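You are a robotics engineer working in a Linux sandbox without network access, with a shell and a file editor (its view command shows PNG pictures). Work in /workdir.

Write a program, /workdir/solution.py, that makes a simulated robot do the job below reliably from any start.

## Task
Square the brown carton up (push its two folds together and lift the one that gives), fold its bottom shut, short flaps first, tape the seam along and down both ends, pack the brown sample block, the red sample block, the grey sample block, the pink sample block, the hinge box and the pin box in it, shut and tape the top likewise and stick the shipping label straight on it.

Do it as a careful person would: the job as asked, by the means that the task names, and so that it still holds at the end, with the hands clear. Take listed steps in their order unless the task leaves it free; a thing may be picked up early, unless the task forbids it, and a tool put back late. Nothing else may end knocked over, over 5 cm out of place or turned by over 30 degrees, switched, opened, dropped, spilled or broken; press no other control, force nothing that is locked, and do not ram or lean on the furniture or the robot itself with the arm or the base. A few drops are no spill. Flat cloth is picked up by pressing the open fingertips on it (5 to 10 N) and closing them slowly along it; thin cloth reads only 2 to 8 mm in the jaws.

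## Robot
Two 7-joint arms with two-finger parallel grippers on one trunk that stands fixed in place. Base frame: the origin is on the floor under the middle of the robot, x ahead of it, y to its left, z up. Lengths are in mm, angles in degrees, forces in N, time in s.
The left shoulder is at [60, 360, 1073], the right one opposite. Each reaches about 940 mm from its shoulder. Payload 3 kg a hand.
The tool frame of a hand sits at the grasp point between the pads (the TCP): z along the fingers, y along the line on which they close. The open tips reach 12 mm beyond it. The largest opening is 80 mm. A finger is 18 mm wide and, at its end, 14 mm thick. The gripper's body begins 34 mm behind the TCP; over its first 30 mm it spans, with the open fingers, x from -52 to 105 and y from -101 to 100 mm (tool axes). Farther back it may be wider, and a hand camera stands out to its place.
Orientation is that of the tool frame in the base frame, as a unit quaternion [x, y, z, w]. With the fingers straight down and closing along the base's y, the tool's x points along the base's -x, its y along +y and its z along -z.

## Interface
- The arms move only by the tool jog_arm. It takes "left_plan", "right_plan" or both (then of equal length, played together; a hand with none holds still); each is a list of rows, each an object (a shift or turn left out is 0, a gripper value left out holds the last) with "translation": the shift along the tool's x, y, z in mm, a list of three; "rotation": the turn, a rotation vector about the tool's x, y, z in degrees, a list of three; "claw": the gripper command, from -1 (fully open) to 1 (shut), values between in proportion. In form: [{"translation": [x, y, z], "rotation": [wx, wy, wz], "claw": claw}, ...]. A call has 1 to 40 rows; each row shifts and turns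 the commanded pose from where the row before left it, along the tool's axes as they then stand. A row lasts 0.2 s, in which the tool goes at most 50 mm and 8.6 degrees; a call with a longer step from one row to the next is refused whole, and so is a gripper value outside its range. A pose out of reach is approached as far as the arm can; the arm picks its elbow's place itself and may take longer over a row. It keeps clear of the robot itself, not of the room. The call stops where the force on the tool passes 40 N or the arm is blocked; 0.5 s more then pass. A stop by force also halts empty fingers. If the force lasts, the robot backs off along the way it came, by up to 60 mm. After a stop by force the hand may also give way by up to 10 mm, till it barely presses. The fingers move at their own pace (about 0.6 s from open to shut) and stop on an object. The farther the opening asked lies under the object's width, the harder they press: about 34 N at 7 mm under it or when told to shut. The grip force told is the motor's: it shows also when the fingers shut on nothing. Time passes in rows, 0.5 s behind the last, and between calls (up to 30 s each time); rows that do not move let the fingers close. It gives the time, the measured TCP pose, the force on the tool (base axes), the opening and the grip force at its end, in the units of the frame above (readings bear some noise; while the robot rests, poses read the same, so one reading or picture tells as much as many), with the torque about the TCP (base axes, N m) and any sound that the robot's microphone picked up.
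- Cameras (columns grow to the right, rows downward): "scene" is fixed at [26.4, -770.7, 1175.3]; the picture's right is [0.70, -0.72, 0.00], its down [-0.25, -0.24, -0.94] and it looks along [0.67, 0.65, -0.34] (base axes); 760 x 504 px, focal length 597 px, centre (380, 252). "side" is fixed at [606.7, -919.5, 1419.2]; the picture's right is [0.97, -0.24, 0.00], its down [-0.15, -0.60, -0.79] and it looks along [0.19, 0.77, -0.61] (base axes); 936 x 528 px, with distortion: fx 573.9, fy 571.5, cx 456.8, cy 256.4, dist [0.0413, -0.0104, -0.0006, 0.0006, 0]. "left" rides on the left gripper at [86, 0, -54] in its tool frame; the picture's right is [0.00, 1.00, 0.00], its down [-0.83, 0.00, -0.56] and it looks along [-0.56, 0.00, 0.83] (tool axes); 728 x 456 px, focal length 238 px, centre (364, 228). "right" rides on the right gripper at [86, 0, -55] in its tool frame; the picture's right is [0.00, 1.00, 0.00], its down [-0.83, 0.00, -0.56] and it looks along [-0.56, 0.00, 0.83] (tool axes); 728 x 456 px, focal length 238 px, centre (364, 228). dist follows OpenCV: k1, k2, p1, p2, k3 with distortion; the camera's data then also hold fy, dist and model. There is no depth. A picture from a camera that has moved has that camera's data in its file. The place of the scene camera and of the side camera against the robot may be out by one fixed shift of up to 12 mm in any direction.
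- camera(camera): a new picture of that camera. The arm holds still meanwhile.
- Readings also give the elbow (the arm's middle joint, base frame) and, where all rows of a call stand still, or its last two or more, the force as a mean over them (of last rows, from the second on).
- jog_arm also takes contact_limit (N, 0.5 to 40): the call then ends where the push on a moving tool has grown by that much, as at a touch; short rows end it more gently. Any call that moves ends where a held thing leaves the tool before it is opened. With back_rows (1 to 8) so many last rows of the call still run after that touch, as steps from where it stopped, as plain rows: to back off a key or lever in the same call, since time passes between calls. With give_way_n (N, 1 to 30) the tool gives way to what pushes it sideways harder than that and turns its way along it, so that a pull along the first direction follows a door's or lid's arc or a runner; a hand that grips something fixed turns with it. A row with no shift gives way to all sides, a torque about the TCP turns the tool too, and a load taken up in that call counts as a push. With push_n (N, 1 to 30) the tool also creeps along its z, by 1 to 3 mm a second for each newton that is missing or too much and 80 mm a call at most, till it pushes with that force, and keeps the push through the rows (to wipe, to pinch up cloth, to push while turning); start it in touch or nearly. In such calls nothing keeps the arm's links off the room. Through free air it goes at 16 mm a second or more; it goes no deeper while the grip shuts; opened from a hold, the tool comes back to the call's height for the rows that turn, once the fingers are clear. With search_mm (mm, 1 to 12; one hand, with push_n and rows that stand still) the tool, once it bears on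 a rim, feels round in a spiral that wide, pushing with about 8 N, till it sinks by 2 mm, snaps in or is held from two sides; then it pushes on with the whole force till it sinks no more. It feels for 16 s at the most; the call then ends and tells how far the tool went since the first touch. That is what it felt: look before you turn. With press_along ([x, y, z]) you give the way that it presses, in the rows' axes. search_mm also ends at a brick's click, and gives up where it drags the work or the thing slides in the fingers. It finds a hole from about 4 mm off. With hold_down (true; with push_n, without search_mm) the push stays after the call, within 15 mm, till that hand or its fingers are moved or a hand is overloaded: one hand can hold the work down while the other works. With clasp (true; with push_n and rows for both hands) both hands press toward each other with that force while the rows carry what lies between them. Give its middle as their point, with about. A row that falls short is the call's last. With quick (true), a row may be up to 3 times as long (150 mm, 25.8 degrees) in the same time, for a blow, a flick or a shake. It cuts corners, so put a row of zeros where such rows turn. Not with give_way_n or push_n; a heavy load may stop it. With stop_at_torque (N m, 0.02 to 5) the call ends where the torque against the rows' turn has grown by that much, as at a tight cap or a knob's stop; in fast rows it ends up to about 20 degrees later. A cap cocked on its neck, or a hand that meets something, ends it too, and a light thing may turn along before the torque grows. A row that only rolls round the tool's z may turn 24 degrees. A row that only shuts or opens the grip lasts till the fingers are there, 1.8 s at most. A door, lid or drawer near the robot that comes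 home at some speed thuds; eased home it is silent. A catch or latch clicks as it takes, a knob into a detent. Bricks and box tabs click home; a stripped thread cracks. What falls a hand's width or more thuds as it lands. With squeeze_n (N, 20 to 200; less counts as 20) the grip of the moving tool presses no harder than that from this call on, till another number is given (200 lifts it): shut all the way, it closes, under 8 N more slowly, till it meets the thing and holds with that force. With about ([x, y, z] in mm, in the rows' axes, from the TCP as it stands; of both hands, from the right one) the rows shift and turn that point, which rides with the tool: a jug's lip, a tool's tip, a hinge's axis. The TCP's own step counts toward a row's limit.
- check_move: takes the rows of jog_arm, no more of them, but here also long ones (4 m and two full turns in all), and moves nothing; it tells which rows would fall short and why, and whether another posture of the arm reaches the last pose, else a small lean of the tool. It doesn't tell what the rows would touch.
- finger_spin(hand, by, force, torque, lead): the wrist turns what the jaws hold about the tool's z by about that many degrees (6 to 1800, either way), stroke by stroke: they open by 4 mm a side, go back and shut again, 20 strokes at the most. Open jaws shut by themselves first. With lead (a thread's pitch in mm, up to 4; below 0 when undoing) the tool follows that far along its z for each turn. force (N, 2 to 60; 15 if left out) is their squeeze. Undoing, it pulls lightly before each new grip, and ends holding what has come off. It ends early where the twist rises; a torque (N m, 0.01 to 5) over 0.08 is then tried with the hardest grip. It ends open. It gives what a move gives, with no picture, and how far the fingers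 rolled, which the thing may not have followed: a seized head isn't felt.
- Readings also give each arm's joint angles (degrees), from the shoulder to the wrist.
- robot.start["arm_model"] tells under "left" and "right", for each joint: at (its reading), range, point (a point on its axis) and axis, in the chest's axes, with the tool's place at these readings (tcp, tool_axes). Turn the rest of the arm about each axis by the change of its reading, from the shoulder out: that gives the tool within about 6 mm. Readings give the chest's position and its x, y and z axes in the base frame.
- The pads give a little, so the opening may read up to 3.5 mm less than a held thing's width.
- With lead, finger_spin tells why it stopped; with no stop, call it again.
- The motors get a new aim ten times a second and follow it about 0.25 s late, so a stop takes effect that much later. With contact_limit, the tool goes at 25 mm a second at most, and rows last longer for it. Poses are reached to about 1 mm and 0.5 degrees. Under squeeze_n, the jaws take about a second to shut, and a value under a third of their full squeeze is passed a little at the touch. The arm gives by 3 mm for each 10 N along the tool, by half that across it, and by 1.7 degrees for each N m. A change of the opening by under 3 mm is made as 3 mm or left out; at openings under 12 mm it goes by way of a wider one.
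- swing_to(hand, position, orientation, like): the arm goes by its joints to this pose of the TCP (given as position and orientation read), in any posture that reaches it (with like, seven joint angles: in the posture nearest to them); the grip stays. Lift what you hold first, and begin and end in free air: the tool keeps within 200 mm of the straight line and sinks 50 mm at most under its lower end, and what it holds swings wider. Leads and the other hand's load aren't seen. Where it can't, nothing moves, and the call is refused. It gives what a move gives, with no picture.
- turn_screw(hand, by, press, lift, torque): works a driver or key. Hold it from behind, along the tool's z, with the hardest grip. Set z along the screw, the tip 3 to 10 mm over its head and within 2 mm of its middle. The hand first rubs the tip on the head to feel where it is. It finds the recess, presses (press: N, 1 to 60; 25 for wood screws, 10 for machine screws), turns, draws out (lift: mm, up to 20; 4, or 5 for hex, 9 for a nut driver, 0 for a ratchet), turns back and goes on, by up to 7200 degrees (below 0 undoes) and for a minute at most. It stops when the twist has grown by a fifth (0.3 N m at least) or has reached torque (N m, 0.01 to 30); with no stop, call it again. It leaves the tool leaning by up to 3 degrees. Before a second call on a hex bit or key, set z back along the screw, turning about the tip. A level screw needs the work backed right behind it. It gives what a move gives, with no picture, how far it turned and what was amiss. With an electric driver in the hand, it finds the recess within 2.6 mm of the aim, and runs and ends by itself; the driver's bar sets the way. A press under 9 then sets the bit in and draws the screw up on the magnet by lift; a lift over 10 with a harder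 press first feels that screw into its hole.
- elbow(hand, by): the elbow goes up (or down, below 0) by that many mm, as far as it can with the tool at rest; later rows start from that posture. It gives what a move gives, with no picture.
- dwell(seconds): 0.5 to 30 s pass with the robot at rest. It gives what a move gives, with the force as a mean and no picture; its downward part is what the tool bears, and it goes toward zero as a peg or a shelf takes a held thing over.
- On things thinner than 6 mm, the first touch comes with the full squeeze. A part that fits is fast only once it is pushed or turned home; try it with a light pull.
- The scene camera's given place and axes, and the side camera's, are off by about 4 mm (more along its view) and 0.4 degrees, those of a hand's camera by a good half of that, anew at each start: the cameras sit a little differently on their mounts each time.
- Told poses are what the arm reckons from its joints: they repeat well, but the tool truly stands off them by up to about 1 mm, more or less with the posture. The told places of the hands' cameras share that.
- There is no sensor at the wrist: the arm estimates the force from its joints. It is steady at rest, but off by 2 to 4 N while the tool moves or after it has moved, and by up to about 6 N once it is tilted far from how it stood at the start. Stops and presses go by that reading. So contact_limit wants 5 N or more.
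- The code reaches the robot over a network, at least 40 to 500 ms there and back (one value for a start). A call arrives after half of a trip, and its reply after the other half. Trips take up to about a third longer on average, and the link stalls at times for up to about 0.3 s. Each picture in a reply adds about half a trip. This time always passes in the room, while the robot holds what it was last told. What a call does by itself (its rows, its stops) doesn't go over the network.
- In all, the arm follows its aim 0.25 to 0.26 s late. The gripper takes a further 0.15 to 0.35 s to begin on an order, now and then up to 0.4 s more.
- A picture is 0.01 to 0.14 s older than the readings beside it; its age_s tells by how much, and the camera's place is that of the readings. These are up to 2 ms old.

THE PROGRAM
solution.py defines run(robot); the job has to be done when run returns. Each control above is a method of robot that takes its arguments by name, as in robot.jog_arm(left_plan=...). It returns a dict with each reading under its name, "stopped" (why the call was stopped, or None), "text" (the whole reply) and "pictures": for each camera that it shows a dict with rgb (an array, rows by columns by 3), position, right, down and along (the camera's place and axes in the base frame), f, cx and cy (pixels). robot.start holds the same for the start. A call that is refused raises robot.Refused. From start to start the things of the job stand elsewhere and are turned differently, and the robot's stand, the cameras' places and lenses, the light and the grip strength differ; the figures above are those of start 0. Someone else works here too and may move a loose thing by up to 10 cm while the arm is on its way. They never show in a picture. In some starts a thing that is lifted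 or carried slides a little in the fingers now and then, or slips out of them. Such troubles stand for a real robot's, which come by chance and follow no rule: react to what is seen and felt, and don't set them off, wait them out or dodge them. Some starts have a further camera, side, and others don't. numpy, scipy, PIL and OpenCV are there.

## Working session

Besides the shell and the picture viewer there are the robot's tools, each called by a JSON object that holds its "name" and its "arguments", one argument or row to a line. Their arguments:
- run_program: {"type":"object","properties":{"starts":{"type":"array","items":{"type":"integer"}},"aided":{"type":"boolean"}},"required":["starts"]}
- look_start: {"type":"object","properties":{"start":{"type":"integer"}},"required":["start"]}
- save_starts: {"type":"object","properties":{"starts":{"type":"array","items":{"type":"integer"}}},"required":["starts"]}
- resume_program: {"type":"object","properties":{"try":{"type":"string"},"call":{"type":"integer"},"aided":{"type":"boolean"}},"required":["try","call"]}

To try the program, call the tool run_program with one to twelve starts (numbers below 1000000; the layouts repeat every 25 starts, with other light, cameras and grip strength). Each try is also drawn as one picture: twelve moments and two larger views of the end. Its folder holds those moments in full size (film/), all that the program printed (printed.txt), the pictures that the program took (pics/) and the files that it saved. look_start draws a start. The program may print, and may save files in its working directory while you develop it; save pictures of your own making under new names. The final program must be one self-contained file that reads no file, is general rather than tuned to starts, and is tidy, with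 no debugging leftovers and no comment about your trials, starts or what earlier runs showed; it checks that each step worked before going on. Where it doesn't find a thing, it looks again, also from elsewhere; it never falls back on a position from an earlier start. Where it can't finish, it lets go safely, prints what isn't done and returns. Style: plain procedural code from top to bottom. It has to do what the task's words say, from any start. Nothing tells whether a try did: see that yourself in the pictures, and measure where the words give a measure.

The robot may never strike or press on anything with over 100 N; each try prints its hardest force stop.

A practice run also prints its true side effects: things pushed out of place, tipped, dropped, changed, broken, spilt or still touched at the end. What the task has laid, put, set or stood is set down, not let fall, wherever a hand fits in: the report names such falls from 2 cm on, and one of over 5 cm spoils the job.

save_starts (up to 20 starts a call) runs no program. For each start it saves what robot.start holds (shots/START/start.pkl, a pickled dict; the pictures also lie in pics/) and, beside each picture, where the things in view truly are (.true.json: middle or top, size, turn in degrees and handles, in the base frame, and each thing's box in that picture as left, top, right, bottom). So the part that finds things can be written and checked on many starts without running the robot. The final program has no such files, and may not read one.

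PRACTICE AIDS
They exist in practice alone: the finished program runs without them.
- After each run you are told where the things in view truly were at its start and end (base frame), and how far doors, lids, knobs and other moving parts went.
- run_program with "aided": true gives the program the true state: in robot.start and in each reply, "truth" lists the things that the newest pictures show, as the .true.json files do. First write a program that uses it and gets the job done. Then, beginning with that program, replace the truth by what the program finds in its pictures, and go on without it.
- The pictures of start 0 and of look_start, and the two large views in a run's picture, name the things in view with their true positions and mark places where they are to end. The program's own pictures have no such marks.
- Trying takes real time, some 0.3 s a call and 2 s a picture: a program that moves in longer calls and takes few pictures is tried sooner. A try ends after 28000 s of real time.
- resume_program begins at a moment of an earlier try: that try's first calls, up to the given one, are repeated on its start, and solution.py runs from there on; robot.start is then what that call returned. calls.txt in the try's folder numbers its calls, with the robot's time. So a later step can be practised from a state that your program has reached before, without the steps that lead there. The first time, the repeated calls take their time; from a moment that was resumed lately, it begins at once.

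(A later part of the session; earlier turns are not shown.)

```bash
cd /workdir && cat src/c_see.py
```

```text
# ---------------------------------------------------------------- seeing

AXES = ("right", "down", "along")
MOUNT = {"position": vec(85.6, 0, -54), "right": Y, "down": vec(-0.827, 0, -0.562), "along": vec(-0.562, 0, 0.827)}


def project(pic, points):
    rays = np.asarray(points, float) - pic["position"]
    depth = np.maximum(rays @ pic["along"], 5.0)
    column = pic["cx"] + pic["f"] * (rays @ pic["right"]) / depth
    row = pic["cy"] + pic["f"] * (rays @ pic["down"]) / depth
    return np.stack([column, row], -1) - 0.5


def silhouette(pic, parts, window=None, zoom=1.0):
    """The picture of some convex parts, as a mask over a window (left, top, width, height)."""
    left, top, width, height = window or (0, 0) + pic["rgb"].shape[1::-1]
    mask = np.zeros((round(height * zoom), round(width * zoom)), np.uint8)
    for part in parts:
        corners = (np.clip(project(pic, part), -2000, 3000) - (left, top) + 0.5) * zoom - 0.5
        cv2.fillConvexPoly(mask, cv2.convexHull(np.round(corners * 16).astype(np.int32)), 255, cv2.LINE_8, 4)
    return mask


def from_above(pic, image, z, area, step):
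    """The image laid onto the level plane z; rows run along x and columns along y."""
    xs, ys = np.meshgrid(np.arange(area[0], area[1], step), np.arange(area[2], area[3], step), indexing="ij")
    pixels = project(pic, np.stack([xs, ys, np.full(xs.shape, z)], -1)).astype(np.float32)
    return cv2.remap(image, pixels[..., 0], pixels[..., 1], cv2.INTER_LINEAR)


def prepare(pic, hand, opening):
    """Adds to a hand's picture which pixels are free of the hand, and its colours against the table's."""
    pic = dict(pic, **{key: np.array(pic[key], float) for key in MOUNT})
    turn = np.column_stack([pic[key] for key in AXES]) @ np.array([MOUNT[key] for key in AXES])
    pic["position"] += turn @ state.get((hand, "mount error"), np.zeros(3))
    parts = [cuboid((-32, -101, -45), (32, 101, -32))]
    for s in (1, -1):
        parts.append(cuboid((-11, s * (opening / 2 - 3), -14), (11, s * (opening / 2 + 17), 14)))
        parts.append(cuboid((-12, s * (opening / 2 - 3), -36), (12, s * (opening / 2 + 30), -10)))
    pic["free"] = (silhouette(dict(pic, **MOUNT), parts) == 0).astype(np.float32)
    logs = np.log(cv2.GaussianBlur(pic["rgb"].astype(np.float32), (0, 0), 0.6) + 4)
    if (hand, "grey") not in state:
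        area = (TABLE_FRONT + 10, 880, -800, 300)
        samples = from_above(pic, logs, TABLE, area, 4)[from_above(pic, pic["free"], TABLE, area, 4) > 0.99]
        state[hand, "grey"] = np.median(samples[np.ptp(samples, axis=1) < 0.35], axis=0)
    logs = logs - state[hand, "grey"]
    pic["red"], pic["blue"], pic["light"] = logs[..., 0] - logs[..., 1], logs[..., 2] - logs[..., 1], logs.mean(-1)
    return pic


def mount_error(pics):
    """How far a camera sits off its mount, from where the black pads of the open fingers show in its pictures."""
    def pads(shift):
        return [cuboid((-8.2, s * 39.9, -3.7), (8.2, s * 49.0, 11.1)) - shift for s in (1, -1)]

    light = np.max([pic["light"] for pic in pics], axis=0)
    pic = dict(pics[0], free=np.ones_like(light), **MOUNT)
    black = np.percentile(light[silhouette(pic, pads(0)) > 0], 40)
    shift, quality = fit(pads, (0, 0, 0), (5, 5, 5), [(pic, ramp(light, black + 0.5, black + 0.2))], (8, 4, 2))
    return shift if quality > 0.6 else np.zeros(3)


def ramp(values, zero, one):
    return np.clip((values - zero) / (one - zero), 0, 1).astype(np.float32)


def colour_mask(pic, colour):
    """How much each pixel looks like that colour, from 0 to 1."""
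    red, blue, light = pic["red"], pic["blue"], pic["light"]
    if colour == "brown":
        return ramp(red - blue, 0.2, 0.42) * ramp(blue, -0.08, -0.18) * ramp(red, -0.05, 0.05) * ramp(red + blue, 0.45, 0.25)
    if colour == "red":
        return ramp(red, 0.25, 0.5) * ramp(red + blue, 0.2, 0.4)
    if colour == "pink":
        return ramp(red + blue, 0.03, 0.12) * ramp(red, 0.55, 0.4) * ramp(red, 0.03, 0.1) * ramp(blue, -0.25, -0.15)
    if colour == "blue":
        return ramp(blue - red, 0.25, 0.5) * ramp(blue, 0.0, 0.15)
    if colour == "green":
        return ramp(-red - blue, 0.2, 0.45)
    small = cv2.resize(light, None, fx=0.25, fy=0.25, interpolation=cv2.INTER_AREA)
    around = cv2.medianBlur(np.uint8(np.clip(128 + 50 * small, 0, 255)), 55)
    lighter = light - cv2.resize((around.astype(np.float32) - 128) / 50, light.shape[::-1])
    neutral = ramp(np.hypot(red, blue), 0.2, 0.1)
    return neutral * (ramp(lighter, 0.08, 0.3) if colour == "grey" else ramp(lighter, 0.5, 0.8))


def fit(shape, guess, spread, views, blurs=(8, 4, 2, 1)):
    """Bends the parameters of shape till its silhouette covers the masks of views, [(picture, mask), ...].

    Gives the parameters, and the share of the outline that the masks bear out.
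    """
    guess, spread = np.array(guess, float), np.array(spread, float)
    values = guess.copy()
    for blur in blurs:
        zoom, frames = min(1.0, 2.0 / blur), []
        for pic, mask in views:
            corners = project(pic, np.vstack(shape(values)))
            low = np.clip(corners.min(0) - 5 * blur - 10, 0, np.subtract(mask.shape[::-1], 32)).astype(int)
            size = (np.clip(corners.max(0) + 5 * blur + 10, low + 32, mask.shape[::-1]).astype(int) - low) // 16 * 16
            crop = np.s_[low[1]:low[1] + size[1], low[0]:low[0] + size[0]]
            seen, free = (cv2.resize(image[crop], None, fx=zoom, fy=zoom, interpolation=cv2.INTER_AREA)
                          for image in (mask, pic["free"]))
            frames.append((pic, (*low, *size), seen, free))

        def misses(trial):
            parts, out = shape(trial), []
            for pic, window, seen, free in frames:
                drawn = cv2.resize(silhouette(pic, parts, window, 3 * zoom), seen.shape[::-1], interpolation=cv2.INTER_AREA)
                out.append(cv2.GaussianBlur((drawn / np.float32(255) - seen) * free, (0, 0), blur * zoom).ravel())
            return np.concatenate(out)

        size = 0.05 * blur
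        for _ in range(8):
            slopes = np.array([misses(values + d) - misses(values - d) for d in np.diag(spread * size)]) / (2 * size)
            weight = 0.5 * np.eye(len(values))
            change = np.linalg.solve(slopes @ slopes.T + weight, weight @ ((guess - values) / spread) - slopes @ misses(values))
            values += change * spread
            if np.abs(change).max() < 0.01 * blur:
                break
    good = total = 0
    for pic, mask in views:
        drawn = cv2.blur(silhouette(pic, shape(values)), (7, 7))
        for band, wanted in (((drawn > 190) & (drawn < 255), mask > 0.5), ((drawn > 0) & (drawn < 65), mask < 0.5)):
            good += (band * wanted * pic["free"]).sum()
            total += (band * pic["free"]).sum()
    return values, 2 * good / max(total, 60) - 1


def search(layers, area, step, yaws):
    """Where a pattern of rectangles fits best: (score, x, y, yaw).

    layers pairs each picture from above with its rectangles (weight, x0, x1, y0, y1).
    """
    reach = max(np.hypot(np.abs(box[1:3]).max(), np.abs(box[3:]).max()) for _, boxes in layers for box in boxes)
    half = int(reach / step) + 1
    xs, ys = np.mgrid[-half:half + 1, -half:half + 1] * step
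    best = (-9.0, 0, 0, 0)
    for yaw in yaws:
        u, v = xs * cos(yaw) + ys * sin(yaw), ys * cos(yaw) - xs * sin(yaw)
        score = 0
        for image, boxes in layers:
            kernel = np.zeros(u.shape, np.float32)
            for weight, x0, x1, y0, y1 in boxes:
                inside = ramp(np.minimum(u - x0, x1 - u), -step / 2, step / 2) * ramp(np.minimum(v - y0, y1 - v), -step / 2, step / 2)
                kernel += weight * inside / inside.sum()
            score = score + cv2.filter2D(image, -1, kernel, borderType=cv2.BORDER_CONSTANT)
        i, j = np.unravel_index(score.argmax(), score.shape)
        best = max(best, (float(score[i, j]), area[0] + i * step, area[2] + j * step, yaw))
    return best


# ---------------------------------------------------------------- the things of the job

BLOCK, SMALL_BOX = (70, 48, 22), (72, 45, 32)
ITEMS = {"brown sample block": ("brown", BLOCK), "red sample block": ("red", BLOCK),
         "grey sample block": ("grey", BLOCK), "pink sample block": ("pink", BLOCK),
         "hinge box": ("blue", SMALL_BOX), "pin box": ("green", SMALL_BOX)}
ITEM_AREA = (510, 980, -260, 500)


def flat_shape(values):
    """The flat carton by the middle of its outline; its folds run along its x."""
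    return placed([cuboid((-50.5, -204.5, 9), (50.5, 204.5, 11)), cuboid((-135.5, -201, 9), (135.5, 201, 11))], *values)


def see_flat_carton(pic):
    mask = colour_mask(pic, "brown")
    area = (470, 1000, -800, 150)
    top = from_above(pic, (2 * mask - 1) * pic["free"], TABLE + 12, area, 6)
    _, *guess = search([(top, [(2, -136, 136, -205, 205), (-1, -156, 156, -225, 225)])], area, 6, range(-45, 46, 5))
    return fit(flat_shape, guess, (10, 10, 3), [(pic, mask)], (4, 2, 1))


def item_bounds(name):
    length, width, height = ITEMS[name][1]
    return (-length / 2, -width / 2, 0), (length / 2, width / 2, height)


def outline(x0, x1, y0, y1):
    """Rectangles for search that tell how much lighter it is just inside this outline than just outside."""
    bands = ((2, x0, x1, y0, y1), (-1, x0 + 2, x1 - 2, y0 + 2, y1 - 2), (-1, x0 - 2, x1 + 2, y0 - 2, y1 + 2))
    band = 4 * (x1 - x0 + y1 - y0)
    return [(weight * (u1 - u0) * (v1 - v0) / band, u0, u1, v0, v1) for weight, u0, u1, v0, v1 in bands]


def see_item(pic, name, area):
    """Finds an item by its colour and its white sticker; the grey one hardly differs from the table but at its edges."""
    colour, (length, width, height) = ITEMS[name]
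    a, b = length / 2, width / 2
    pic = dict(pic, free=pic["free"] * (silhouette(pic, feeder_shape(state["label"])) == 0))
    mask = colour_mask(pic, colour)
    body, bright = (from_above(pic, image * pic["free"], TABLE + height, area, 3) for image in (mask, ramp(pic["light"], 0, 2)))
    around = (-3, -a - 16, a + 16, -b - 16, b + 16)
    if height == BLOCK[2]:
        layers = [(body, [(1, -a, a, -4, b), (1, -a, -9, -b, b), (1, -a, a, -b, b), around]),
                  (bright, [(1, -8, 30, -18, -5), (-0.5, -a, a, 0, b), (-0.5, -a, -12, -b, b)])]
    else:
        layers = [(body, [(1.5, -a, a, 6, b), (1.5, -a, a, -b, -14), around]),
                  (bright, [(1, -a, a, -12, 4), (-0.5, -a, a, 6, b), (-0.5, -a, a, -b, -14)])]
    score, x, y, yaw = search(layers, area, 3, range(0, 360, 15))
    if colour == "grey":
        near = (x - 60, x + 60, y - 60, y + 60)
        layers = [(from_above(pic, pic["light"], TABLE + height, near, 1), outline(-34, 34, -23, 23) + outline(-11, 29, -19.5, -3.5))]
        contrast, *values = search(layers, near, 1, yaw + np.add.outer((0, 180), np.arange(-15, 16, 1.5)).ravel())
        return vec(*values), 1.6 * contrast if score > 0.8 else 0
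    top = silhouette(pic, placed([cuboid((-a - 3, -b + 1, height), (a + 3, b - 3, height))], x, y, yaw)) / np.float32(255)
    sticker = top * ramp(np.hypot(pic["red"], pic["blue"]), 0.3, 0.2) * ramp(pic["light"], 0.1, 0.4)
    values, quality = fit(lambda values: placed([cuboid(*item_bounds(name))], *values), (x, y, yaw), (8, 8, 12),
                          [(pic, np.maximum(mask, sticker))], (2, 1))
    return values, quality if score > 1.0 else 0


def gun_shape(values, on_back):
    """The red parts of the tape gun, by the middle of its handle; x runs toward the roller.

    When it lies on its back, its side plate hides most of the roll's hub.
    """
    if on_back:
        hub = disc((130, -27, 51), 36)
        return placed([cuboid((-59, -12, 9), (71, 10, 37)), hub[hub[:, 1] < -37]], *values)
    return placed([cuboid((-59, -10, 15), (71, 12, 43)), disc((130, 27, 53), 36)], *values)


def see_gun(pic):
    """Finds the tape gun: x, y, yaw and whether it lies on its back."""
    mask = colour_mask(pic, "red")
    area = (500, 1000, -1000, -380)
    top = from_above(pic, (2 * mask - 1) * pic["free"], TABLE + 45, area, 4)
    handle = [(1.5, -62, 62, -11, 11), (-1.5, -80, 62, -35, 35)]
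    hubs = ([(1, 104, 156, 1, 53)], [(0.5, 112, 148, -60, -40), (-0.5, 104, 156, -30, 10)])
    (score, *guess), on_back = max((search([(top, handle + hub)], area, 4, range(-174, 181, 6)), k) for k, hub in enumerate(hubs))
    values, quality = fit(lambda values: gun_shape(values, on_back), guess, (8, 8, 4), [(pic, mask)], (4, 2, 1))
    return vec(*values, on_back), quality if score > 1.5 else 0


def feeder_shape(values):
    """The feeder under the label at values, and the label's free end."""
    return placed([cuboid((-35, -62, 0), (87, 62, 77)), cuboid((-60, -41, 70), (0, 41, 77))], *values)


def see_label(pic, height=75, area=(700, 1050, -300, 300)):
    """Finds the label at that height over the table: on its feeder, unless told otherwise."""
    def shape(values, margin=0):
        return placed([cuboid((margin - 57, margin - 38, height), (57 - margin, 38 - margin, height))], *values)

    mask = cv2.morphologyEx(colour_mask(pic, "white"), cv2.MORPH_CLOSE, np.ones((5, 5)))
    top = from_above(pic, (2 * mask - 1) * pic["free"], TABLE + height, area, 4)
    _, *guess = search([(top, [(2, -57, 57, -38, 38), (-2, -72, 72, -53, 53)])], area, 4, range(-84, 91, 6))
    inside = silhouette(pic, shape(guess, 7)) / np.float32(255)
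    return fit(shape, guess, (8, 8, 6), [(pic, np.maximum(mask, inside))], (2, 1))


def see_table_end(pic):
    """The y at which the table ends on the left."""
    area = (TABLE_FRONT + 10, 900, 270, 560)
    top = from_above(pic, np.dstack([pic["light"], 3 * pic["blue"]]), TABLE, area, 2)
    edges = np.median(np.abs(top[:, 2:] - top[:, :-2]).sum(-1), axis=0)
    return area[2] + 2 * int(np.argmax(edges > 0.5 * edges.max()))


def carton_parts(shear, upper, lower):
    """The panels of the carton, stood on end about the middle of its walls, with its length along y.

    upper and lower are the angles of the near, far, left and right flaps: 0 in line with the wall, 90 shut.
    """
    side, normal = vec(sin(shear), -cos(shear), 0), vec(cos(shear), sin(shear), 0)
    walls = ((-85 * side, Y, -X), (85 * side, Y, X), (120 * Y, side, normal), (-120 * Y, side, -normal))
    parts = []
    for i, (middle, along, out) in enumerate(walls):
        wall, flap, hinge = (121, 119, 51) if i < 2 else (86, 80, 47)
        parts.append(middle + cuboid((-wall, 0, -hinge), (wall, 3.5, hinge)) @ [along, out, Z])
        for end, angle in ((Z, upper[i]), (-Z, lower[i])):
            axes = [along, out * cos(angle) + end * sin(angle), end * cos(angle) - out * sin(angle)]
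            parts.append(middle + hinge * end + cuboid((-flap, 0, 0), (flap, 3.5, 85)) @ axes)
    return parts


OPEN, SHUT = (0, 0, 0, 0), (90, 90, 90, 90)


def carton_pose(values, lying, lower):
    """The middle of the carton's walls, and its axes; a lying carton has its upper end toward the robot."""
    x, y, yaw, shear = values[:4]
    if lying:
        return vec(x, y, TABLE + 3.5 + 85 * sin(shear)), rot(Z, yaw) @ rot(Y, -90)
    return vec(x, y, TABLE + (52.5 if lower == SHUT else 137)), rot(Z, yaw)


def carton_shape(values, lower, lying=False):
    middle, turn = carton_pose(values, lying, lower)
    return [part @ turn.T + middle for part in carton_parts(values[3], values[4:], lower)]


def see_carton(pics, guess, upper, lower, lying=False):
    """Fits the opened carton: x, y, yaw, shear and the angles of its upper flaps."""
    def refine(values, blurs):
        return fit(lambda values: carton_shape(values, lower, lying), values, (10, 10, 4, 6, 6, 6, 6, 6), views, blurs)

    views = [(pic, colour_mask(pic, "brown")) for pic in pics]
    rough, _ = fit(lambda place: carton_shape([*place, guess[3], *upper], lower, lying), guess[:3], (20, 20, 8), views, (32, 16, 8))
    values, quality = refine([*rough, guess[3], *upper], (8, 4, 2, 1))
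    if upper[2] > upper[0]:
        for short_flaps in ((0, 90), (90, 0), (0, 0)):
            other, other_quality = refine([*values[:6], *short_flaps], (2,))
            if other_quality > quality + 0.02:
                values, quality = other, other_quality
    return values, quality
```

```bash
cd /workdir && cat src/d_survey.py src/e_gun.py src/f_items.py
```

```text
# ---------------------------------------------------------------- looking over the table

def survey():
    """Finds how the cameras sit on their mounts, and where everything lies."""
    pics = {hand: [] for hand in HANDS}
    for left, right in (((646, 130, 1060, 0, 0), (620, -400, 1100, 0, 0)),
                        ((690, 190, 1030, 15, 15), (690, -560, 1050, 15, -15)),
                        ((670, 40, 1030, 8, -15), (690, -340, 1060, 18, 5))):
        travel(*((vec(x, y, z), rot(Z, yaw) @ rot(Y, pitch) @ DOWN, 80) for x, y, z, pitch, yaw in (left, right)))
        for hand in HANDS:
            pics[hand].append(note(state["robot"].camera(camera=hand))["pictures"][hand])
    for hand in HANDS:
        state[hand, "mount error"] = mount_error([prepare(pic, hand, 80) for pic in pics[hand]])
        pics[hand] = [prepare(pic, hand, 80) for pic in pics[hand]]
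    state["label"] = best_of(see_label, pics["left"], "the label")
    state["table end"] = np.median([see_table_end(pic) for pic in pics["left"]])
    state["gun"] = best_of(see_gun, pics["right"], "the tape gun")
    state["carton"] = best_of(see_flat_carton, pics["right"][::-1], "the carton")
    state["items"] = {name: best_of(lambda pic: see_item(pic, name, ITEM_AREA), pics["left"], "the " + name) for name in ITEMS}


def best_of(see, pics, what):
    """What see finds in the picture that shows it best."""
    best, best_quality = None, 0.5
    for pic in pics:
        values, quality = see(pic)
        if quality > best_quality:
            best, best_quality = values, quality
        if best_quality > 0.9:
            break
    if best is None:
        raise Trouble(what + " was not found")
    return best


def find_carton(guess, upper, lower, lying=False):
    """Looks at the opened carton from both sides, and notes where it is and in what shape."""
    guesses = [vec(*guess[:4])]
    for lift, reach in ((0, 0), (70, -60), (30, 60)):
        middle, turn = carton_pose(guess, lying, lower)
        target = middle + (0 if lying else 25) * Z
        height = middle[2] + (300 if lying else 290) + lift
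        travel(*(facing(hand, vec(600 + reach, middle[1] + 330 * SIDE[hand], height), target) for hand in HANDS))
        state["views"] = [look(hand) for hand in HANDS]
        for start in guesses:
            values, quality = see_carton(state["views"], start, upper, lower, lying)
            if quality > 0.55:
                state["carton"], state["shape"] = values, (upper, lower, lying)
                return values
        guesses = [vec(*values[:2], guess[2] + yaw, guess[3]) for yaw in (0, 30, -30)]
    raise Trouble("the carton was not found")


def carton_is_at(place):
    values = state["carton"]
    return np.linalg.norm(values[:2] - place[:2]) < 20 and abs(values[2] - place[2]) < 7


# ---------------------------------------------------------------- the tape gun

GUN_PARK = vec(630, -760, 0, 0)
GUN_GRIP = vec(62, 0, 31)


def gun_grip(values):
    """The grip on the gun that lies at values: from above, on the handle, close to the roll."""
    turn = rot(Z, values[2])
    return vec(*values[:2], TABLE) + turn @ GUN_GRIP, turn @ DOWN


def handle_in_hand():
    """How deep the gun's handle lies between the fingers and how it is tilted there, as the hand's camera sees it."""
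    pic = look("right")
    position, turn = measured("right")
    handle = cuboid((-50, -11, 15), (62, 11, 43)) - GUN_GRIP

    def shape(values):
        return [handle @ (turn @ DOWN @ rot(Y, values[1])).T + position + values[0] * turn[:, 2]]

    return fit(shape, (0, 0), (10, 10), [(pic, colour_mask(pic, "red"))], (16, 8, 4))[0]


def gun_sits_well():
    return 17 < opening("right") < 24 and np.abs(handle_in_hand() - state["handle"]).max() < 4


def butt_grip(values):
    """A grip from above on the end of the gun's handle, with the hand whichever way round suits the arm better."""
    turn = rot(Z, values[2])
    grips = [(vec(*values[:2], TABLE) + turn @ vec(-42, 0, 28), rot(Z, spin) @ turn @ DOWN) for spin in (0, 180)]
    return max(grips, key=lambda hold: min(leeway("right", hold), 25))


def find_gun():
    """Looks for the gun from above where it was last, and else from further up."""
    for attempt in range(8):
        x, y = state["gun"][:2]
        above = (vec(min(x + 30, 60 + np.sqrt(max(750 ** 2 - (y + 360) ** 2, 0))), y, TABLE + 180), DOWN, 50)
        close = attempt % 4 < 2
        travel(right=above if close else (vec(660, -400 - 200 * (attempt % 2), 1050), rot(Y, 15) @ DOWN, 50))
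        values, quality = see_gun(look("right"))
        if quality > 0.5:
            moved = np.linalg.norm(values[:2] - (x, y)) > 25
            state["gun"] = values
            if close and not moved:
                return values
    raise Trouble("the tape gun was not found")


def close_on_gun(hold):
    """Comes down on the handle and grips it. Tells whether that worked, and else rises again."""
    travel(right=shifted(hold, 80 * Z, 50))
    move(right=shifted(hold, 35 * Z))
    if not move(right=hold, contact_limit=15):
        grip("right", 0, squeeze_n=200)
        if 17 < opening("right") < 24:
            return True
    let_gun_go()
    return False


def let_gun_go():
    grip("right", 50)
    state["right", "load"] = None
    rise("right", TABLE + 150)


def pull_gun_near(values):
    """Slides a gun that lies too far off toward the robot."""
    hold = butt_grip(values)
    if close_on_gun(hold):
        move(right=shifted(hold, vec(-35, 0, 1)), speed=60)
        let_gun_go()
        state["gun"] = values - (35, 0, 0, 0)


def turn_gun_over(values):
    """Lets a gun that lies on its back swing down from the fingers, and lays it down toward its other side."""
    hold = butt_grip(values)
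    turn = rot(Z, 180 - values[2]) @ hold[1]
    if close_on_gun(hold):
        move(right=[shifted(hold, 150 * Z), (vec(620, -680, 1075), hold[1])], speed=100)
        way = [(vec(900 - 320 * sin(angle), -680, TABLE + 31 + 300 * cos(angle)), rot(Y, 0.6 * angle - 54) @ turn) for angle in range(15, 91, 5)]
        travel(right=(vec(620, -680, 1075), turn))
        move(right=[shifted(way[0], 15 * Z), *way], speed=80, turn=25)
        let_gun_go()
        state["gun"] = vec(622, -680, 0, 0)


def take_gun():
    for _ in range(8):
        values = find_gun()
        hold = gun_grip(values)
        if values[3]:
            turn_gun_over(values)
        elif leeway("right", hold) < 20:
            pull_gun_near(values)
        elif close_on_gun(hold):
            state.setdefault("gun's place", values)
            state["handle"], state["right", "load"] = handle_in_hand(), values
            move(right=shifted(hold, 45 * Z), speed=40)
            if gun_sits_well():
                return
            put_gun(values)
    raise Trouble("the tape gun could not be picked up")


def put_gun(values):
    """Lays the gun down by feel, as it may have slid in the fingers."""
    hold = gun_grip(values)
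    if opening("right") > 10:
        travel(right=shifted(hold, 45 * Z))
    if opening("right") > 10:
        move(right=hold, contact_limit=10, speed=20)
    state["gun"] = values
    let_gun_go()


def carry_gun_off(values):
    """Takes the gun from over the carton to the table, at values."""
    travel(right=shifted(gun_grip(GUN_PARK), 200 * Z))
    put_gun(values)


def move_gun(goal, lies_well):
    for _ in range(4):
        values = find_gun()
        if lies_well(values) and not values[3]:
            return
        take_gun()
        put_gun(goal)
    raise Trouble("the tape gun could not be laid in its place")


def park_gun():
    """Lays the gun out of the carton's way."""
    move_gun(GUN_PARK, lambda values: values[1] < GUN_PARK[1] + 30)


def put_gun_back():
    place = state["gun's place"]
    move_gun(place, lambda values: np.linalg.norm(values[:2] - place[:2]) < 25 and abs(values[2] - place[2]) < 12)


# ---------------------------------------------------------------- handling the items

PACKING_PLACE = vec(608, -175, 0)
FLAT_BOUNDS, OPEN_BOUNDS = ((-136, -205, 0), (136, 205, 12)), ((-92, -127, 0), (92, 127, 192))
OFF_MIDDLE = 15.5
OVER_FLAPS = 990


def item_points(name, place):
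    return placed([lattice(*item_bounds(name))], *place)[0]


def obstacles(name, carton):
    """What stands round an item, each as (place, lower corner, upper corner)."""
    others = [(place, *item_bounds(other)) for other, place in state["items"].items() if other != name]
    return others + [(state["label"], (-35, -62, 0), (87, 62, 77)), (state["label"], (-60, -41, 70), (0, 41, 77)), carton]


def clearance(points, boxes):
    gaps = []
    for place, low, high in boxes:
        local = (points - vec(*place[:2], TABLE)) @ rot(Z, place[2])
        gaps.append(np.linalg.norm(np.maximum(np.maximum(low - local, local - high), 0), axis=1).min())
    return min(gaps)


def hand_room(pose, boxes):
    """How far the left hand keeps off the boxes in that pose and above it; 0 if the arm can't take it."""
    points = hand_points(*pose)
    room = clearance(np.vstack([points, points + 40 * Z]), boxes)
    fits = room > 3.5 and points[:, 2].min() > TABLE + 4 and all(reachable("left", shifted(pose, lift * Z)) for lift in (0, 110))
    return room if fits else 0


def item_grip(name, place, turn):
    """The left hand's open grip on the item at place, turned against it by turn.

    Only the grips across its width, with turn 0 or 180, fit into the carton.
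    """
    length, width, height = ITEMS[name][1]
    axes, lengthwise = rot(Z, place[2] + turn), bool(turn % 180)
    position = vec(*place[:2], TABLE + 12 + 0.5 * height) - (0 if lengthwise else OFF_MIDDLE) * axes[:, 0]
    return position, axes @ DOWN, 80 if lengthwise else width + 14


def best_grip(name, place, boxes, turns=(0, 180, 90, 270)):
    """The turn of the grip that suits best, or None if none has room."""
    rooms = {turn: hand_room(item_grip(name, place, turn), boxes) for turn in turns}
    turn = max(turns, key=lambda turn: rooms[turn] * (0.01 if turn % 180 else 1))
    return turn if rooms[turn] else None


def on_table(points):
    return points[:, 0].min() > TABLE_FRONT + 10 and points[:, 1].max() < state["table end"] - 10


def free_place(name, turn, boxes, keep_off=None):
    """The nearest place out of the carton's way where the item can be put down and, if possible, be taken for packing."""
    here = state["items"][name][:2]
    spots = [vec(x, y) for x in range(580, 830, 15) for y in range(30, 420, 15) if np.linalg.norm(here - (x, y)) > 10]
    spots.sort(key=lambda spot: np.linalg.norm(spot - here) + 2 * max(np.linalg.norm(spot - shoulder("left")[:2]) - 720, 0))
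    if keep_off is not None:
        spots = [spot for spot in spots if np.linalg.norm(spot - keep_off) > max(140, np.linalg.norm(here - keep_off) + 40)]
    later = boxes[:-1] + [(PACKING_PLACE, *OPEN_BOUNDS)]
    for margin, room in ((32, 8), (24, 6), (12, 3), (8, -1)):
        for place in (vec(*spot, yaw) for spot in spots for yaw in (90, 0, 270, 180)):
            points = item_points(name, place)
            if (on_table(points) and clearance(points, boxes) > margin and hand_room(item_grip(name, place, turn), boxes) > margin / 4
                    and max(hand_room(item_grip(name, place, turn), later) for turn in (0, 180)) > room):
                return place
    return None


def touches_on(name):
    """Poses in which both fingertips, or one of the open fingers, rest on the middle of the item."""
    top = vec(*state["items"][name][:2], TABLE + ITEMS[name][1][2])
    for aside, width in ((0, 16), (46, 80), (-46, 80)):
        for pitch in (0, -14, 20, 40):
            for turn in (rot(Z, yaw) @ rot(Y, pitch) @ DOWN for yaw in range(0, 360, 20)):
                yield top + aside * turn[:, 1] + (12 * cos(pitch) + 9 * abs(sin(pitch))) * Z, turn, width


def best_drag(name, boxes):
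    """A pose of the fingertips on the item and a shift that brings it where it can be gripped, or None."""
    place = state["items"][name]
    points = item_points(name, place)
    rooms = [(hand_room(touch, boxes), touch) for touch in touches_on(name)]
    touches = [touch for room, touch in sorted(rooms, key=lambda pair: -min(pair[0], 10)) if room][:24]
    least = min(5, clearance(points, boxes) - 1)
    for length in range(20, 215, 15) if touches else ():
        for shift in (length * vec(cos(heading), sin(heading), 0) for heading in range(0, 360, 15)):
            steps = np.linspace(0 * shift, shift, length // 15 + 2)
            if not on_table(points + shift) or clearance(np.vstack([points + step for step in steps]), boxes) <= max(least, 0):
                continue
            if max(hand_room(item_grip(name, place + shift, turn), boxes) for turn in (0, 180, 90, 270)) > 8:
                for touch in touches:
                    if all(hand_room(shifted(touch, step, touch[2]), boxes) for step in steps[:0:-1]):
                        return touch, shift
    return None


def find_items(names):
    """Looks over the table again for these items."""
    missing = list(names)
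    for x, y, pitch, yaw in ((670, 110, 8, 0), (690, 220, 15, 15), (670, 20, 8, -15), (600, 120, 0, 0)):
        rise("left", OVER_FLAPS)
        travel(left=(vec(x, y, 1030), rot(Z, yaw) @ rot(Y, pitch) @ DOWN, 80))
        pic = look("left")
        for name in list(missing):
            place, quality = see_item(pic, name, ITEM_AREA)
            if quality > 0.6:
                state["items"][name] = place
                missing.remove(name)
        if not missing:
            return
    raise Trouble(f"the {missing[0]} was not found")


def approach_item(name, pose, height):
    """Comes down over the item and looks. Tells whether it still lies there, and else finds all items anew."""
    place = state["items"][name]
    travel(left=shifted(pose, (height - pose[0][2]) * Z, 80))
    move(left=shifted(pose, 90 * Z))
    settle("left")
    seen, quality = see_item(look("left"), name, (place[0] - 70, place[0] + 70, place[1] - 70, place[1] + 70))
    seen[2] = place[2] + wrap(seen[2] - place[2], 180)
    if quality > 0.5 and np.abs(seen - place).max() < 10:
        state["items"][name] = seen
        return True
    find_items(state["items"])
    return False


def holds_item(name, turn):
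    return abs(opening("left") + 1 - ITEMS[name][1][0 if turn % 180 else 1]) < 4


def set_item_down(hold, height, lowest=TABLE):
    """Sets the held item down by feel, at about the pose hold but not under lowest, lets go and rises to height."""
    move(left=shifted(hold, max(16, lowest + 8 - hold[0][2]) * Z), speed=120)
    settle("left")
    move(left=shifted(hold, max(-5, lowest - hold[0][2]) * Z), contact_limit=6, speed=20)
    grip("left", hold[2])
    state["left", "load"] = None
    move(left=shifted(aim("left"), 30 * Z), speed=80)
    rise("left", height)


def bring_item(name, turn, goal, height):
    """Picks the item up and brings it over the pose goal, at height. Tells whether it is then in the hand."""
    if not approach_item(name, item_grip(name, state["items"][name], turn), height):
        return False
    hold = item_grip(name, state["items"][name], turn)
    move(left=[shifted(hold, 60 * Z, hold[2]), shifted(hold, 28 * Z)], speed=120)
    if not move(left=hold, contact_limit=7):
        grip("left", 0, squeeze_n=20)
        state["left", "load"] = hold
        move(left=shifted(hold, 15 * Z), speed=40)
        if not holds_item(name, turn):
            set_item_down(hold, height)
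        rise("left", height)
        if holds_item(name, turn) and state["left", "load"]:
            travel(left=shifted(goal, (height - goal[0][2]) * Z))
            settle("left")
            if holds_item(name, turn):
                return True
    state["left", "load"] = None
    find_items(state["items"])
    return False


def carry_item(name, turn, place, height):
    goal = item_grip(name, place, turn)
    if bring_item(name, turn, goal, height):
        set_item_down(goal, height)
        state["items"][name] = place


def drag_item(name, touch, shift, height):
    planned = state["items"][name]
    if approach_item(name, touch, height):
        touch = shifted(touch, vec(*(state["items"][name] - planned)[:2], 0), touch[2])
        move(left=[shifted(touch, 50 * Z, touch[2]), shifted(touch, 10 * Z)], speed=100)
        move(left=shifted(touch, -6 * Z), contact_limit=6, speed=20)
        move(left=[shifted(aim("left"), -1.5 * Z), shifted(aim("left"), shift - 1.5 * Z)], speed=50)
        rise("left", height)
        state["items"][name] = state["items"][name] + shift


def make_room(name, carton, height):
    """Takes one step toward a good place for the item: carries it there, drags it free, or moves a neighbour off."""
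    here = state["items"][name][:2]
    for other in sorted(state["items"], key=lambda other: np.linalg.norm(state["items"][other][:2] - here)):
        boxes = obstacles(other, carton)
        turn = best_grip(other, state["items"][other], boxes)
        place = None if turn is None else free_place(other, turn, boxes, None if other == name else here)
        if place is not None:
            return carry_item(other, turn, place, height)
        drag = turn is None and best_drag(other, boxes)
        if drag:
            return drag_item(other, *drag, height)
    raise Trouble(f"there is no room to get at the {name}")


def clear_carton_area():
    """Moves the items that lie where the carton is to be worked on."""
    for _ in range(16):
        in_the_way = [name for name, place in state["items"].items() if item_points(name, place)[:, 1].min() < -22]
        if not in_the_way:
            return
        make_room(min(in_the_way, key=lambda name: state["items"][name][0]), (state["carton"], *FLAT_BOUNDS), 880)
    raise Trouble("the table could not be cleared for the carton")
```

```bash
cd /workdir && cat src/g_square.py src/h_flaps.py src/i_tape.py
```

```text
# ---------------------------------------------------------------- squaring the carton up

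SQUARING_PLACE = vec(675, -300, 0)
TAPING_PLACE = vec(685, -270, 48)
SIDEWAYS = tool(-Z, Y)


def find_flat_carton():
    for lift in (0, 60, 120):
        travel(right=(vec(state["carton"][0] - 30, state["carton"][1] - 20, 1040 + lift), rot(Y, 18) @ DOWN, 80))
        values, quality = see_flat_carton(look("right"))
        if quality > 0.5:
            state["carton"] = values
            return values
    raise Trouble("the flat carton was not found")


def slide_flat_carton():
    """Slides the flat carton under the fingertips to where both hands can get at its folds."""
    for _ in range(5):
        x, y, yaw = find_flat_carton()
        way = vec(*(SQUARING_PLACE[:2] - (x, y)), 0)
        if np.linalg.norm(way) < 15:
            return
        touch = (vec(x, y, TABLE + 30) + 30 * unit(way), rot(Z, yaw) @ DOWN, 60)
        travel(right=shifted(touch, 30 * Z, 60))
        move(right=shifted(touch, -16 * Z), contact_limit=8)
        move(right=[shifted(aim("right"), -3.5 * Z), shifted(aim("right"), way - 3.5 * Z)], speed=80)
        rise("right", TABLE + 100)
    raise Trouble("the flat carton could not be slid into place")


def fold_poses(angle, squeeze, place=SQUARING_PLACE):
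    """The hands at the two folds, with the short walls raised by angle and the fingers squeeze mm inside the folds.

    The left hand leans away from the rising wall, and the carton slides to the right to make room for that.
    """
    tilt = np.clip(0.8 * (angle - 25), 0, 20)
    lean = rot(X, -tilt) @ SIDEWAYS
    height = 14.5 + 0.2 * tilt
    slide = np.clip(2 * (angle - 15), 0, 130)
    room = 9
    if angle > 17:
        corners = vec((-52, 0, -34), (-52, 0, -94)) @ lean.T + (height - 3.5) * Z
        room = max(room, *((3.5 - corners[:, 2] * cos(angle)) / sin(angle) - corners[:, 1]))
    left = vec(-20, 205 + room - squeeze - slide, height)
    right = vec(-20, -44 - 170 * cos(angle) - 3 * sin(angle) + squeeze - slide, 11 + 170 * sin(angle))
    origin, turn = vec(*place[:2], TABLE), rot(Z, place[2])
    return {"left": (origin + turn @ left, turn @ lean, 20), "right": (origin + turn @ right, turn @ SIDEWAYS, 20)}


def open_carton():
    """Pushes the folds together and lifts the one that gives, on past square, so that the carton stays open."""
    for _ in range(3):
        slide_flat_carton()
        wide = fold_poses(2, -10, state["carton"])
        travel(*(shifted(wide[hand], 110 * Z, 20) for hand in HANDS))
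        move_both([{hand: shifted(wide[hand], 30 * Z) for hand in HANDS}])
        move_both([wide], speed=60)
        move_both([fold_poses(2, 2, state["carton"]), fold_poses(2, 2)], speed=30, turn=10)
        for angle, squeeze in ((2, 15), (8, 15), (14, 10), (20, 7), (30, 5), (45, 3)):
            move_both([fold_poses(angle, squeeze)], speed=20)
        move_both([fold_poses(angle, 2.5) for angle in (*np.linspace(45, 114, 9), *range(105, 44, -10))], speed=50)
        move(shifted(aim("left"), 10 * Y), shifted(aim("right"), -15 * Y), speed=30)
        move(shifted(aim("left"), vec(0, 30, 200)), shifted(aim("right"), vec(0, -20, 120)))
        values = find_carton((SQUARING_PLACE[0], SQUARING_PLACE[1] - 104, 0, 46), OPEN, OPEN, lying=True)
        if values[3] > 30:
            return
    raise Trouble("the carton did not open")


def stand_carton():
    """Takes the lying carton by its upper flap and stands it on end, bottom up."""
    values = state["carton"]
    middle, axes = carton_pose(values, True, OPEN)
    turn = rot(Z, values[2])
    edge = middle + axes @ vec(85 * sin(values[3]) + 1.75, 0, 135)
    pivot = middle + axes @ vec(-85 * sin(values[3]) - 3.5, 0, -137)

    def pitched(angle):
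        return rot(Y, angle) @ rot(Z, 25) @ tool(X, Y)

    def hooked(angle, width):
        return pivot + turn @ rot(Y, angle) @ turn.T @ (edge + turn @ (6 * X) - pivot), turn @ pitched(15), width

    travel(left=REST["left"])
    move(right=glide("right", (edge + turn @ vec(-60, -25, 130), turn @ pitched(45), 36), like=(-30, 7, 15, -150, 110, 130, -5)))
    move(right=(edge + turn @ vec(-50, -20, 35), turn @ pitched(25)), speed=120)
    move(right=[(edge + turn @ vec(-25, -10, 6), turn @ pitched(15)), hooked(0, 36)], speed=60)
    move(right=[hooked(3, 20), hooked(8, 10), hooked(14, 0)], speed=50)
    grip("right", 0)
    move(right=[(vec(edge[0] + 50, edge[1] + 20, 1040), pitched(40)), (vec(660, -300, 1075), pitched(70)),
                (vec(715, -240, 1040), pitched(90))], speed=100, turn=25)
    move(right=(vec(715, -240, 1008), pitched(90)), speed=50)
    grip("right", 30)
    rise("right", 1100)
    find_carton((645, -245, 0, 55), OPEN, OPEN)


def flap_pinch(place, shear, z, width):
    """Both hands from above on the short flaps of the carton that stands at place, its short walls turned to shear."""
    turn = rot(Z, place[2] + shear - 90) @ DOWN
    return {hand: (vec(*place[:2], z) + rot(Z, place[2]) @ (121.7 * SIDE[hand] * Y), turn, width) for hand in HANDS}


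def carry_by_flaps(goal, lower, bends=()):
    """Takes the carton by its short flaps, bends its walls to the angles bends, and sets it down at goal."""
    values = state["carton"]
    start, shears = values[:3], (values[3], *bends)
    z = carton_pose(values, False, lower)[0][2] + 123
    travel(*flap_pinch(start, shears[0], z + 75, 50).values())
    move_both([flap_pinch(start, shears[0], z, 50)], speed=80)
    move_both([flap_pinch(start, shears[0], z, 0)], squeeze_n=200)
    move_both([flap_pinch(start, shear, z + 5, 0) for shear in shears], turn=25)
    move_both([flap_pinch(place, shears[-1], z + 5, 0) for place in np.linspace(start, goal, 7)[1:]], speed=100, turn=20)
    move_both([flap_pinch(goal, shears[-1], z, 0)])
    move_both([flap_pinch(goal, shears[-1], z, 60)])
    move_both([flap_pinch(goal, shears[-1], z + 75, 60)])
    if abs(find_carton((*goal, 90), OPEN, lower)[3] - 90) > 7:
        raise Trouble("the carton does not stay square")
    if not carton_is_at(goal):
        raise Trouble("the carton slipped while it was carried")


def square_carton():
    """Bends the walls well past square, so that they spring back to square."""
    carry_by_flaps(TAPING_PLACE, OPEN, (135, 94))


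# ---------------------------------------------------------------- folding the flaps

def set_rim(values, lower):
    """Notes the frame of the rim that is being worked on: origin in its middle, y along the seam, z up."""
    middle, turn = carton_pose(values, False, lower)
    state["rim"] = middle + 52 * Z, turn


def at_rim(position, turn, *width):
    origin, axes = state["rim"]
    return (origin + axes @ position, axes @ turn, *width)


def short_flap_poses(y, z, lean):
    return {hand: at_rim(vec(-33, SIDE[hand] * y, z), rot(X, -SIDE[hand] * lean) @ DOWN, 80) for hand in HANDS}


def fold_short_flaps(lower):
    """Each hand's inner finger bends a short flap down against the wall, so that it springs back to level."""
    set_rim(state["carton"], lower)
    travel(*short_flap_poses(190, 125, 0).values())
    move_both([short_flap_poses(190, 75, 0)], speed=100)
    move_both([short_flap_poses(*step) for step in ((135, 72, 0), (128, 50, 6), (128, 18, 12), (128, -5, 12), (131, -24, 5),
                                                    (145, -24, 0), (159, -24, 0), (159, -24, 0))], speed=40)
    move_both([short_flap_poses(*step) for step in ((135, -24, 3), (128, -5, 10), (128, 30, 10), (135, 110, 0))], speed=80)
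    if min(find_carton(state["carton"], (0, 0, 90, 90), lower)[6:]) < 60:
        raise Trouble("a short flap stands up again")


def long_flap_poses(far, near, gap=0, y=60):
    """The shut fingertips gap mm off the outsides of the long flaps, when these are folded by the angles far and near."""
    poses = {}
    for hand, angle, turn in (("left", far, rot(X, -30) @ rot(Y, 30) @ rot(Z, 180) @ DOWN), ("right", near, rot(Y, -28) @ DOWN)):
        s = SIDE[hand]
        along, normal = vec(-s * sin(angle), 0, cos(angle)), vec(s * cos(angle), 0, sin(angle))
        nearest = (cuboid((-9, -14, 12), (9, 14, 12)) @ turn.T @ normal).min()
        poses[hand] = at_rim(vec(85 * s, y, 0) + 62 * along + (2 + gap - nearest) * normal, turn, 0)
    return poses


def fold_long_flaps(lower):
    """Creases the long flaps one after the other, so that one hand can press them shut."""
    set_rim(state["carton"], lower)
    start = long_flap_poses(0, 0, 25)
    travel(*(shifted(start[hand], 90 * Z, 0) for hand in HANDS))
    move_both([start, long_flap_poses(0, 0, 6)], speed=100)
    move_both([long_flap_poses(*angles) for angles in ((0, 0), (10, 10), (20, 20), (35, 35), (50, 50), (65, 45), (78, 40), (88, 35),
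                                                       (70, 45), (50, 55), (45, 70), (42, 80), (42, 88))], speed=45)
    end = long_flap_poses(35, 35, 30)
    move_both([long_flap_poses(42, 65), long_flap_poses(42, 42), end, {hand: shifted(end[hand], 60 * Z) for hand in HANDS}], speed=80)
    if min(find_carton(state["carton"], (42, 42, 90, 90), lower)[4:6]) < 25:
        raise Trouble("a long flap stands up again")


def hold_pose(angle, gap=0):
    """The left hand, near the seam's far end, with a fingertip gap mm off the far flap; once that is shut, the other is on the near flap."""
    along, normal = vec(-sin(angle), 0, cos(angle)), vec(cos(angle), 0, sin(angle))
    return at_rim(vec(67, 95, 15) + 67 * along + (2 + gap) * normal, rot(X, -30) @ rot(Z, -90) @ DOWN, 36)


def pin_pose(angle, gap=0):
    return long_flap_poses(0, angle, gap, -70)["right"]


def hold_flaps_shut(lower):
    """Presses both long flaps shut with the left hand, which stays there.

    The right hand shuts the near flap first and pins the carton with it, or the light carton would slide away.
    """
    set_rim(state["carton"], lower)
    far, near = np.minimum(state["carton"][4:6], 90)
    travel(shifted(hold_pose(far, 15), 60 * Z, 36), shifted(pin_pose(near, 15), 60 * Z, 0))
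    settle(*HANDS)
    move([hold_pose(far, 15), hold_pose(far, 2)], [pin_pose(near, 15), pin_pose(near, 2)], speed=60)
    move(right=[pin_pose(angle) for angle in np.linspace(near, 90, 6)] + [pin_pose(90, -9)], speed=40)
    move(left=[hold_pose(angle) for angle in np.linspace(far, 90, 6)] + [hold_pose(90, -13)], speed=40)
    move(right=[pin_pose(90, 30), shifted(pin_pose(90, 100), state["rim"][1] @ (-40 * Y))], speed=80)
    if measured("left")[0][2] - state["rim"][0][2] > 17:
        raise Trouble("the long flaps would not shut")
    travel(right=facing("right", at_rim(vec(-190, -190, 230), DOWN)[0], state["rim"][0]))
    values, quality = see_carton([look(hand) for hand in HANDS], state["carton"], SHUT, lower)
    if quality < 0.5:
        raise Trouble("the shut carton was not found")
    state["carton"] = values
    set_rim(values, lower)


# ---------------------------------------------------------------- taping

TAPING_POSTURE = (-10, 45, -10, -75, 105, 108, 140)
END, TOP = 136.5, 13.0
GUN_LENGTH = 175.0


def gun_pose(y, z, lean):
    """The right hand when the gun's roller is at y, z of the rim's frame and its handle trails by lean."""
    u, v = -sin(lean) * Y - cos(lean) * Z, sin(lean) * Z - cos(lean) * Y
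    return at_rim(vec(-2, y, z) - state["gun length"] * u + 27 * v, np.column_stack([u, v, np.cross(u, v)]) @ DOWN)


def steady_pose(above, aside=0, back=0):
    """The left hand's shut fingers on the far flap, beside the gun's way."""
    return at_rim(vec(65 + aside, 60 + back, 18 + above), rot(Z, -70) @ rot(X, -42) @ rot(Z, -115) @ DOWN, 0)


def roll(*steps, speed=30):
    """Leads the roller through steps (y, z, lean) and gives what was heard meanwhile."""
    state["heard"], state["roller"] = "", steps[-1]
    move(right=[gun_pose(*step) for step in steps], speed=speed, turn=18)
    if not 17 < opening("right") < 25:
        raise Trouble("the gun has slipped in the fingers")
    return state["heard"]


def bring_gun():
    """Fetches the gun, and feels with its roller for the carton's top, which tells how far it stands out of the hand."""
    state["gun length"] = GUN_LENGTH
    take_gun()
    move(right=shifted(aim("right"), 100 * Z))
    move(right=glide("right", gun_pose(-175, 60, -30), like=TAPING_POSTURE), speed=150, turn=30)
    state["roller"] = (-95, TOP, -2)
    touch = shifted(gun_pose(*state["roller"]), -45 * state["rim"][1][:, 0])
    move(right=shifted(touch, 30 * Z), speed=100, turn=25)
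    if not gun_sits_well() or not move(right=shifted(touch, -12 * Z), contact_limit=6, speed=15):
        raise Trouble("the gun has shifted in the fingers")
    state["gun length"] += aim("right")[0][2] - touch[0][2]
    if abs(state["gun length"] - GUN_LENGTH) > 15:
        raise Trouble("the gun has slid in the fingers")
    move(shifted(aim("left"), (hold_pose(90, -11)[0][2] - aim("left")[0][2]) * Z), shifted(aim("right"), 20 * Z), speed=30)


def take_bearings():
    """Lets the right hand rest in free air, and notes the force that it then feels and its opening."""
    settle("right")
    state["free"] = vec(*state["now"]["right_ft_force"]), opening("right")


def presses_hard(inward, limit):
    """Whether the gun is pushed back with more than limit, or pries the jaws open."""
    force, width = state["free"]
    return (force - state["now"]["right_ft_force"]) @ state["rim"][1] @ vec(0, *inward) > limit or opening("right") > width + 0.4


def press_on(path, inward, most):
    """Rolls the tape on, stretch by stretch. Where none is heard to unroll, it goes over that stretch again, further inward.

    Gives how much further that was in the end.
    """
    depth = 0
    for stretch in zip(path, path[1:]):
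        while "rip" not in roll(*(step + depth * vec(*inward, 0) for step in stretch)):
            if depth >= most or presses_hard(inward, 7):
                break
            depth += 2
    return depth


def let_flaps_go():
    """Takes the left hand from the flaps to just over the place where it steadies the carton."""
    way = [hold_pose(90, 30), shifted(hold_pose(90, 50), state["rim"][1] @ (90 * X), 0)] if opening("left") > 10 else []
    move(left=way + [steady_pose(30, 30)], speed=80)


def roll_tape():
    """Rolls the tape up one end wall, along the seam and down the other end wall, and cuts it there.

    The roller goes round the corners in the air, because it would jam on them.
    """
    roll((-150, 35, -25), (-155, 0, -38), (-147, -62, -38), speed=70)
    take_bearings()
    press_on([(3.5 - END, z, -38) for z in (-62, -40, -23, -2)], (1, 0), 8)
    roll((-END, 8, -36), (-131, 18, -22), (-118, 20, -2))
    take_bearings()
    press_on([(y, TOP - 1.5, -2) for y in (-118, *range(-110, 0, 20))], (0, -1), 4)
    let_flaps_go()
    move(left=steady_pose(8), speed=80)
    settle("left")
    move(left=steady_pose(-10), speed=30)
    press_on([(y, TOP - 1.5, -2) for y in (*range(-10, 100, 20), 121)], (0, -1), 4)
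    roll((125, TOP + 3, 5), (135, TOP + 3, 35), (END + 7, 6, 56), (END + 7, -12, 56))
    take_bearings()
    wall = END - press_on([(END + 1, -12, 56), (END, -14, 56)], (-1, 0), 10)
    roll((wall - 1, -26, 56))
    wall -= press_on([(wall - 1, -26, 56), (wall - 1.5, -48, 56)], (-1, 0), 4)
    for deeper in (1.5, 3.5, 5.5):
        if "snap" in roll((wall - deeper, -55, 56), (wall - deeper, -55, 39), speed=20) or "snap" in roll((wall - deeper, -55, 36)):
            return
    raise Trouble("the tape was not cut")


def draw_back():
    """Takes the left hand and the gun off the carton, wherever they are on it."""
    let_flaps_go()
    move(left=steady_pose(170, 190, 200), speed=120)
    if state["roller"] is not None:
        y, z, lean = state["roller"]
        if abs(y) > 125:
            y = 172 * np.sign(y)
            move(right=gun_pose(y, z + 2, lean), speed=50)
        move(right=[gun_pose(y, 60, np.clip(lean, -30, 20)), gun_pose(-60, 90, 0)], speed=120, turn=30)


def shows_tape(pic, y, z):
    """Whether the spot y, z of the rim's frame looks more orange than the card beside it."""
    origin, axes = state["rim"]
    spots = project(pic, origin + vec(*((x, y, z) for x in (0, -55, 55))) @ axes.T).astype(np.float32)
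    middle, *beside = cv2.remap(cv2.blur(pic["red"] - pic["blue"], (5, 5)), spots[None, :, 0], spots[None, :, 1], cv2.INTER_LINEAR)[0]
    return middle > np.mean(beside) + 0.13


def tape_is_whole():
    origin, axes = state["rim"]
    travel(right=facing("right", origin + axes @ vec(-150, -270, 130), origin - 30 * Z))
    spots = [(y, 0) for y in range(10, 120, 20)] + [(123.5, z) for z in (-12, -28, -46)]
    pics = {hand: look(hand) for hand in HANDS}
    return all(shows_tape(pics[hand], SIDE[hand] * y, z) for hand in HANDS for y, z in spots)


def tape_seam(lower):
    if not carton_is_at(TAPING_PLACE):
        carry_between_hands(TAPING_PLACE, lower)
        find_carton((*TAPING_PLACE, 90), *state["shape"])
    hold_flaps_shut(lower)
    state["roller"] = None
    try:
        bring_gun()
        roll_tape()
    finally:
        draw_back()
    carry_gun_off(GUN_PARK if lower == OPEN else state["gun's place"])
    set_rim(find_carton(state["carton"], SHUT, lower), lower)
    if min(state["carton"][4:6]) < 80:
        raise Trouble("the tape does not hold the flaps")
    if not tape_is_whole():
        raise Trouble("the tape has a gap")
```

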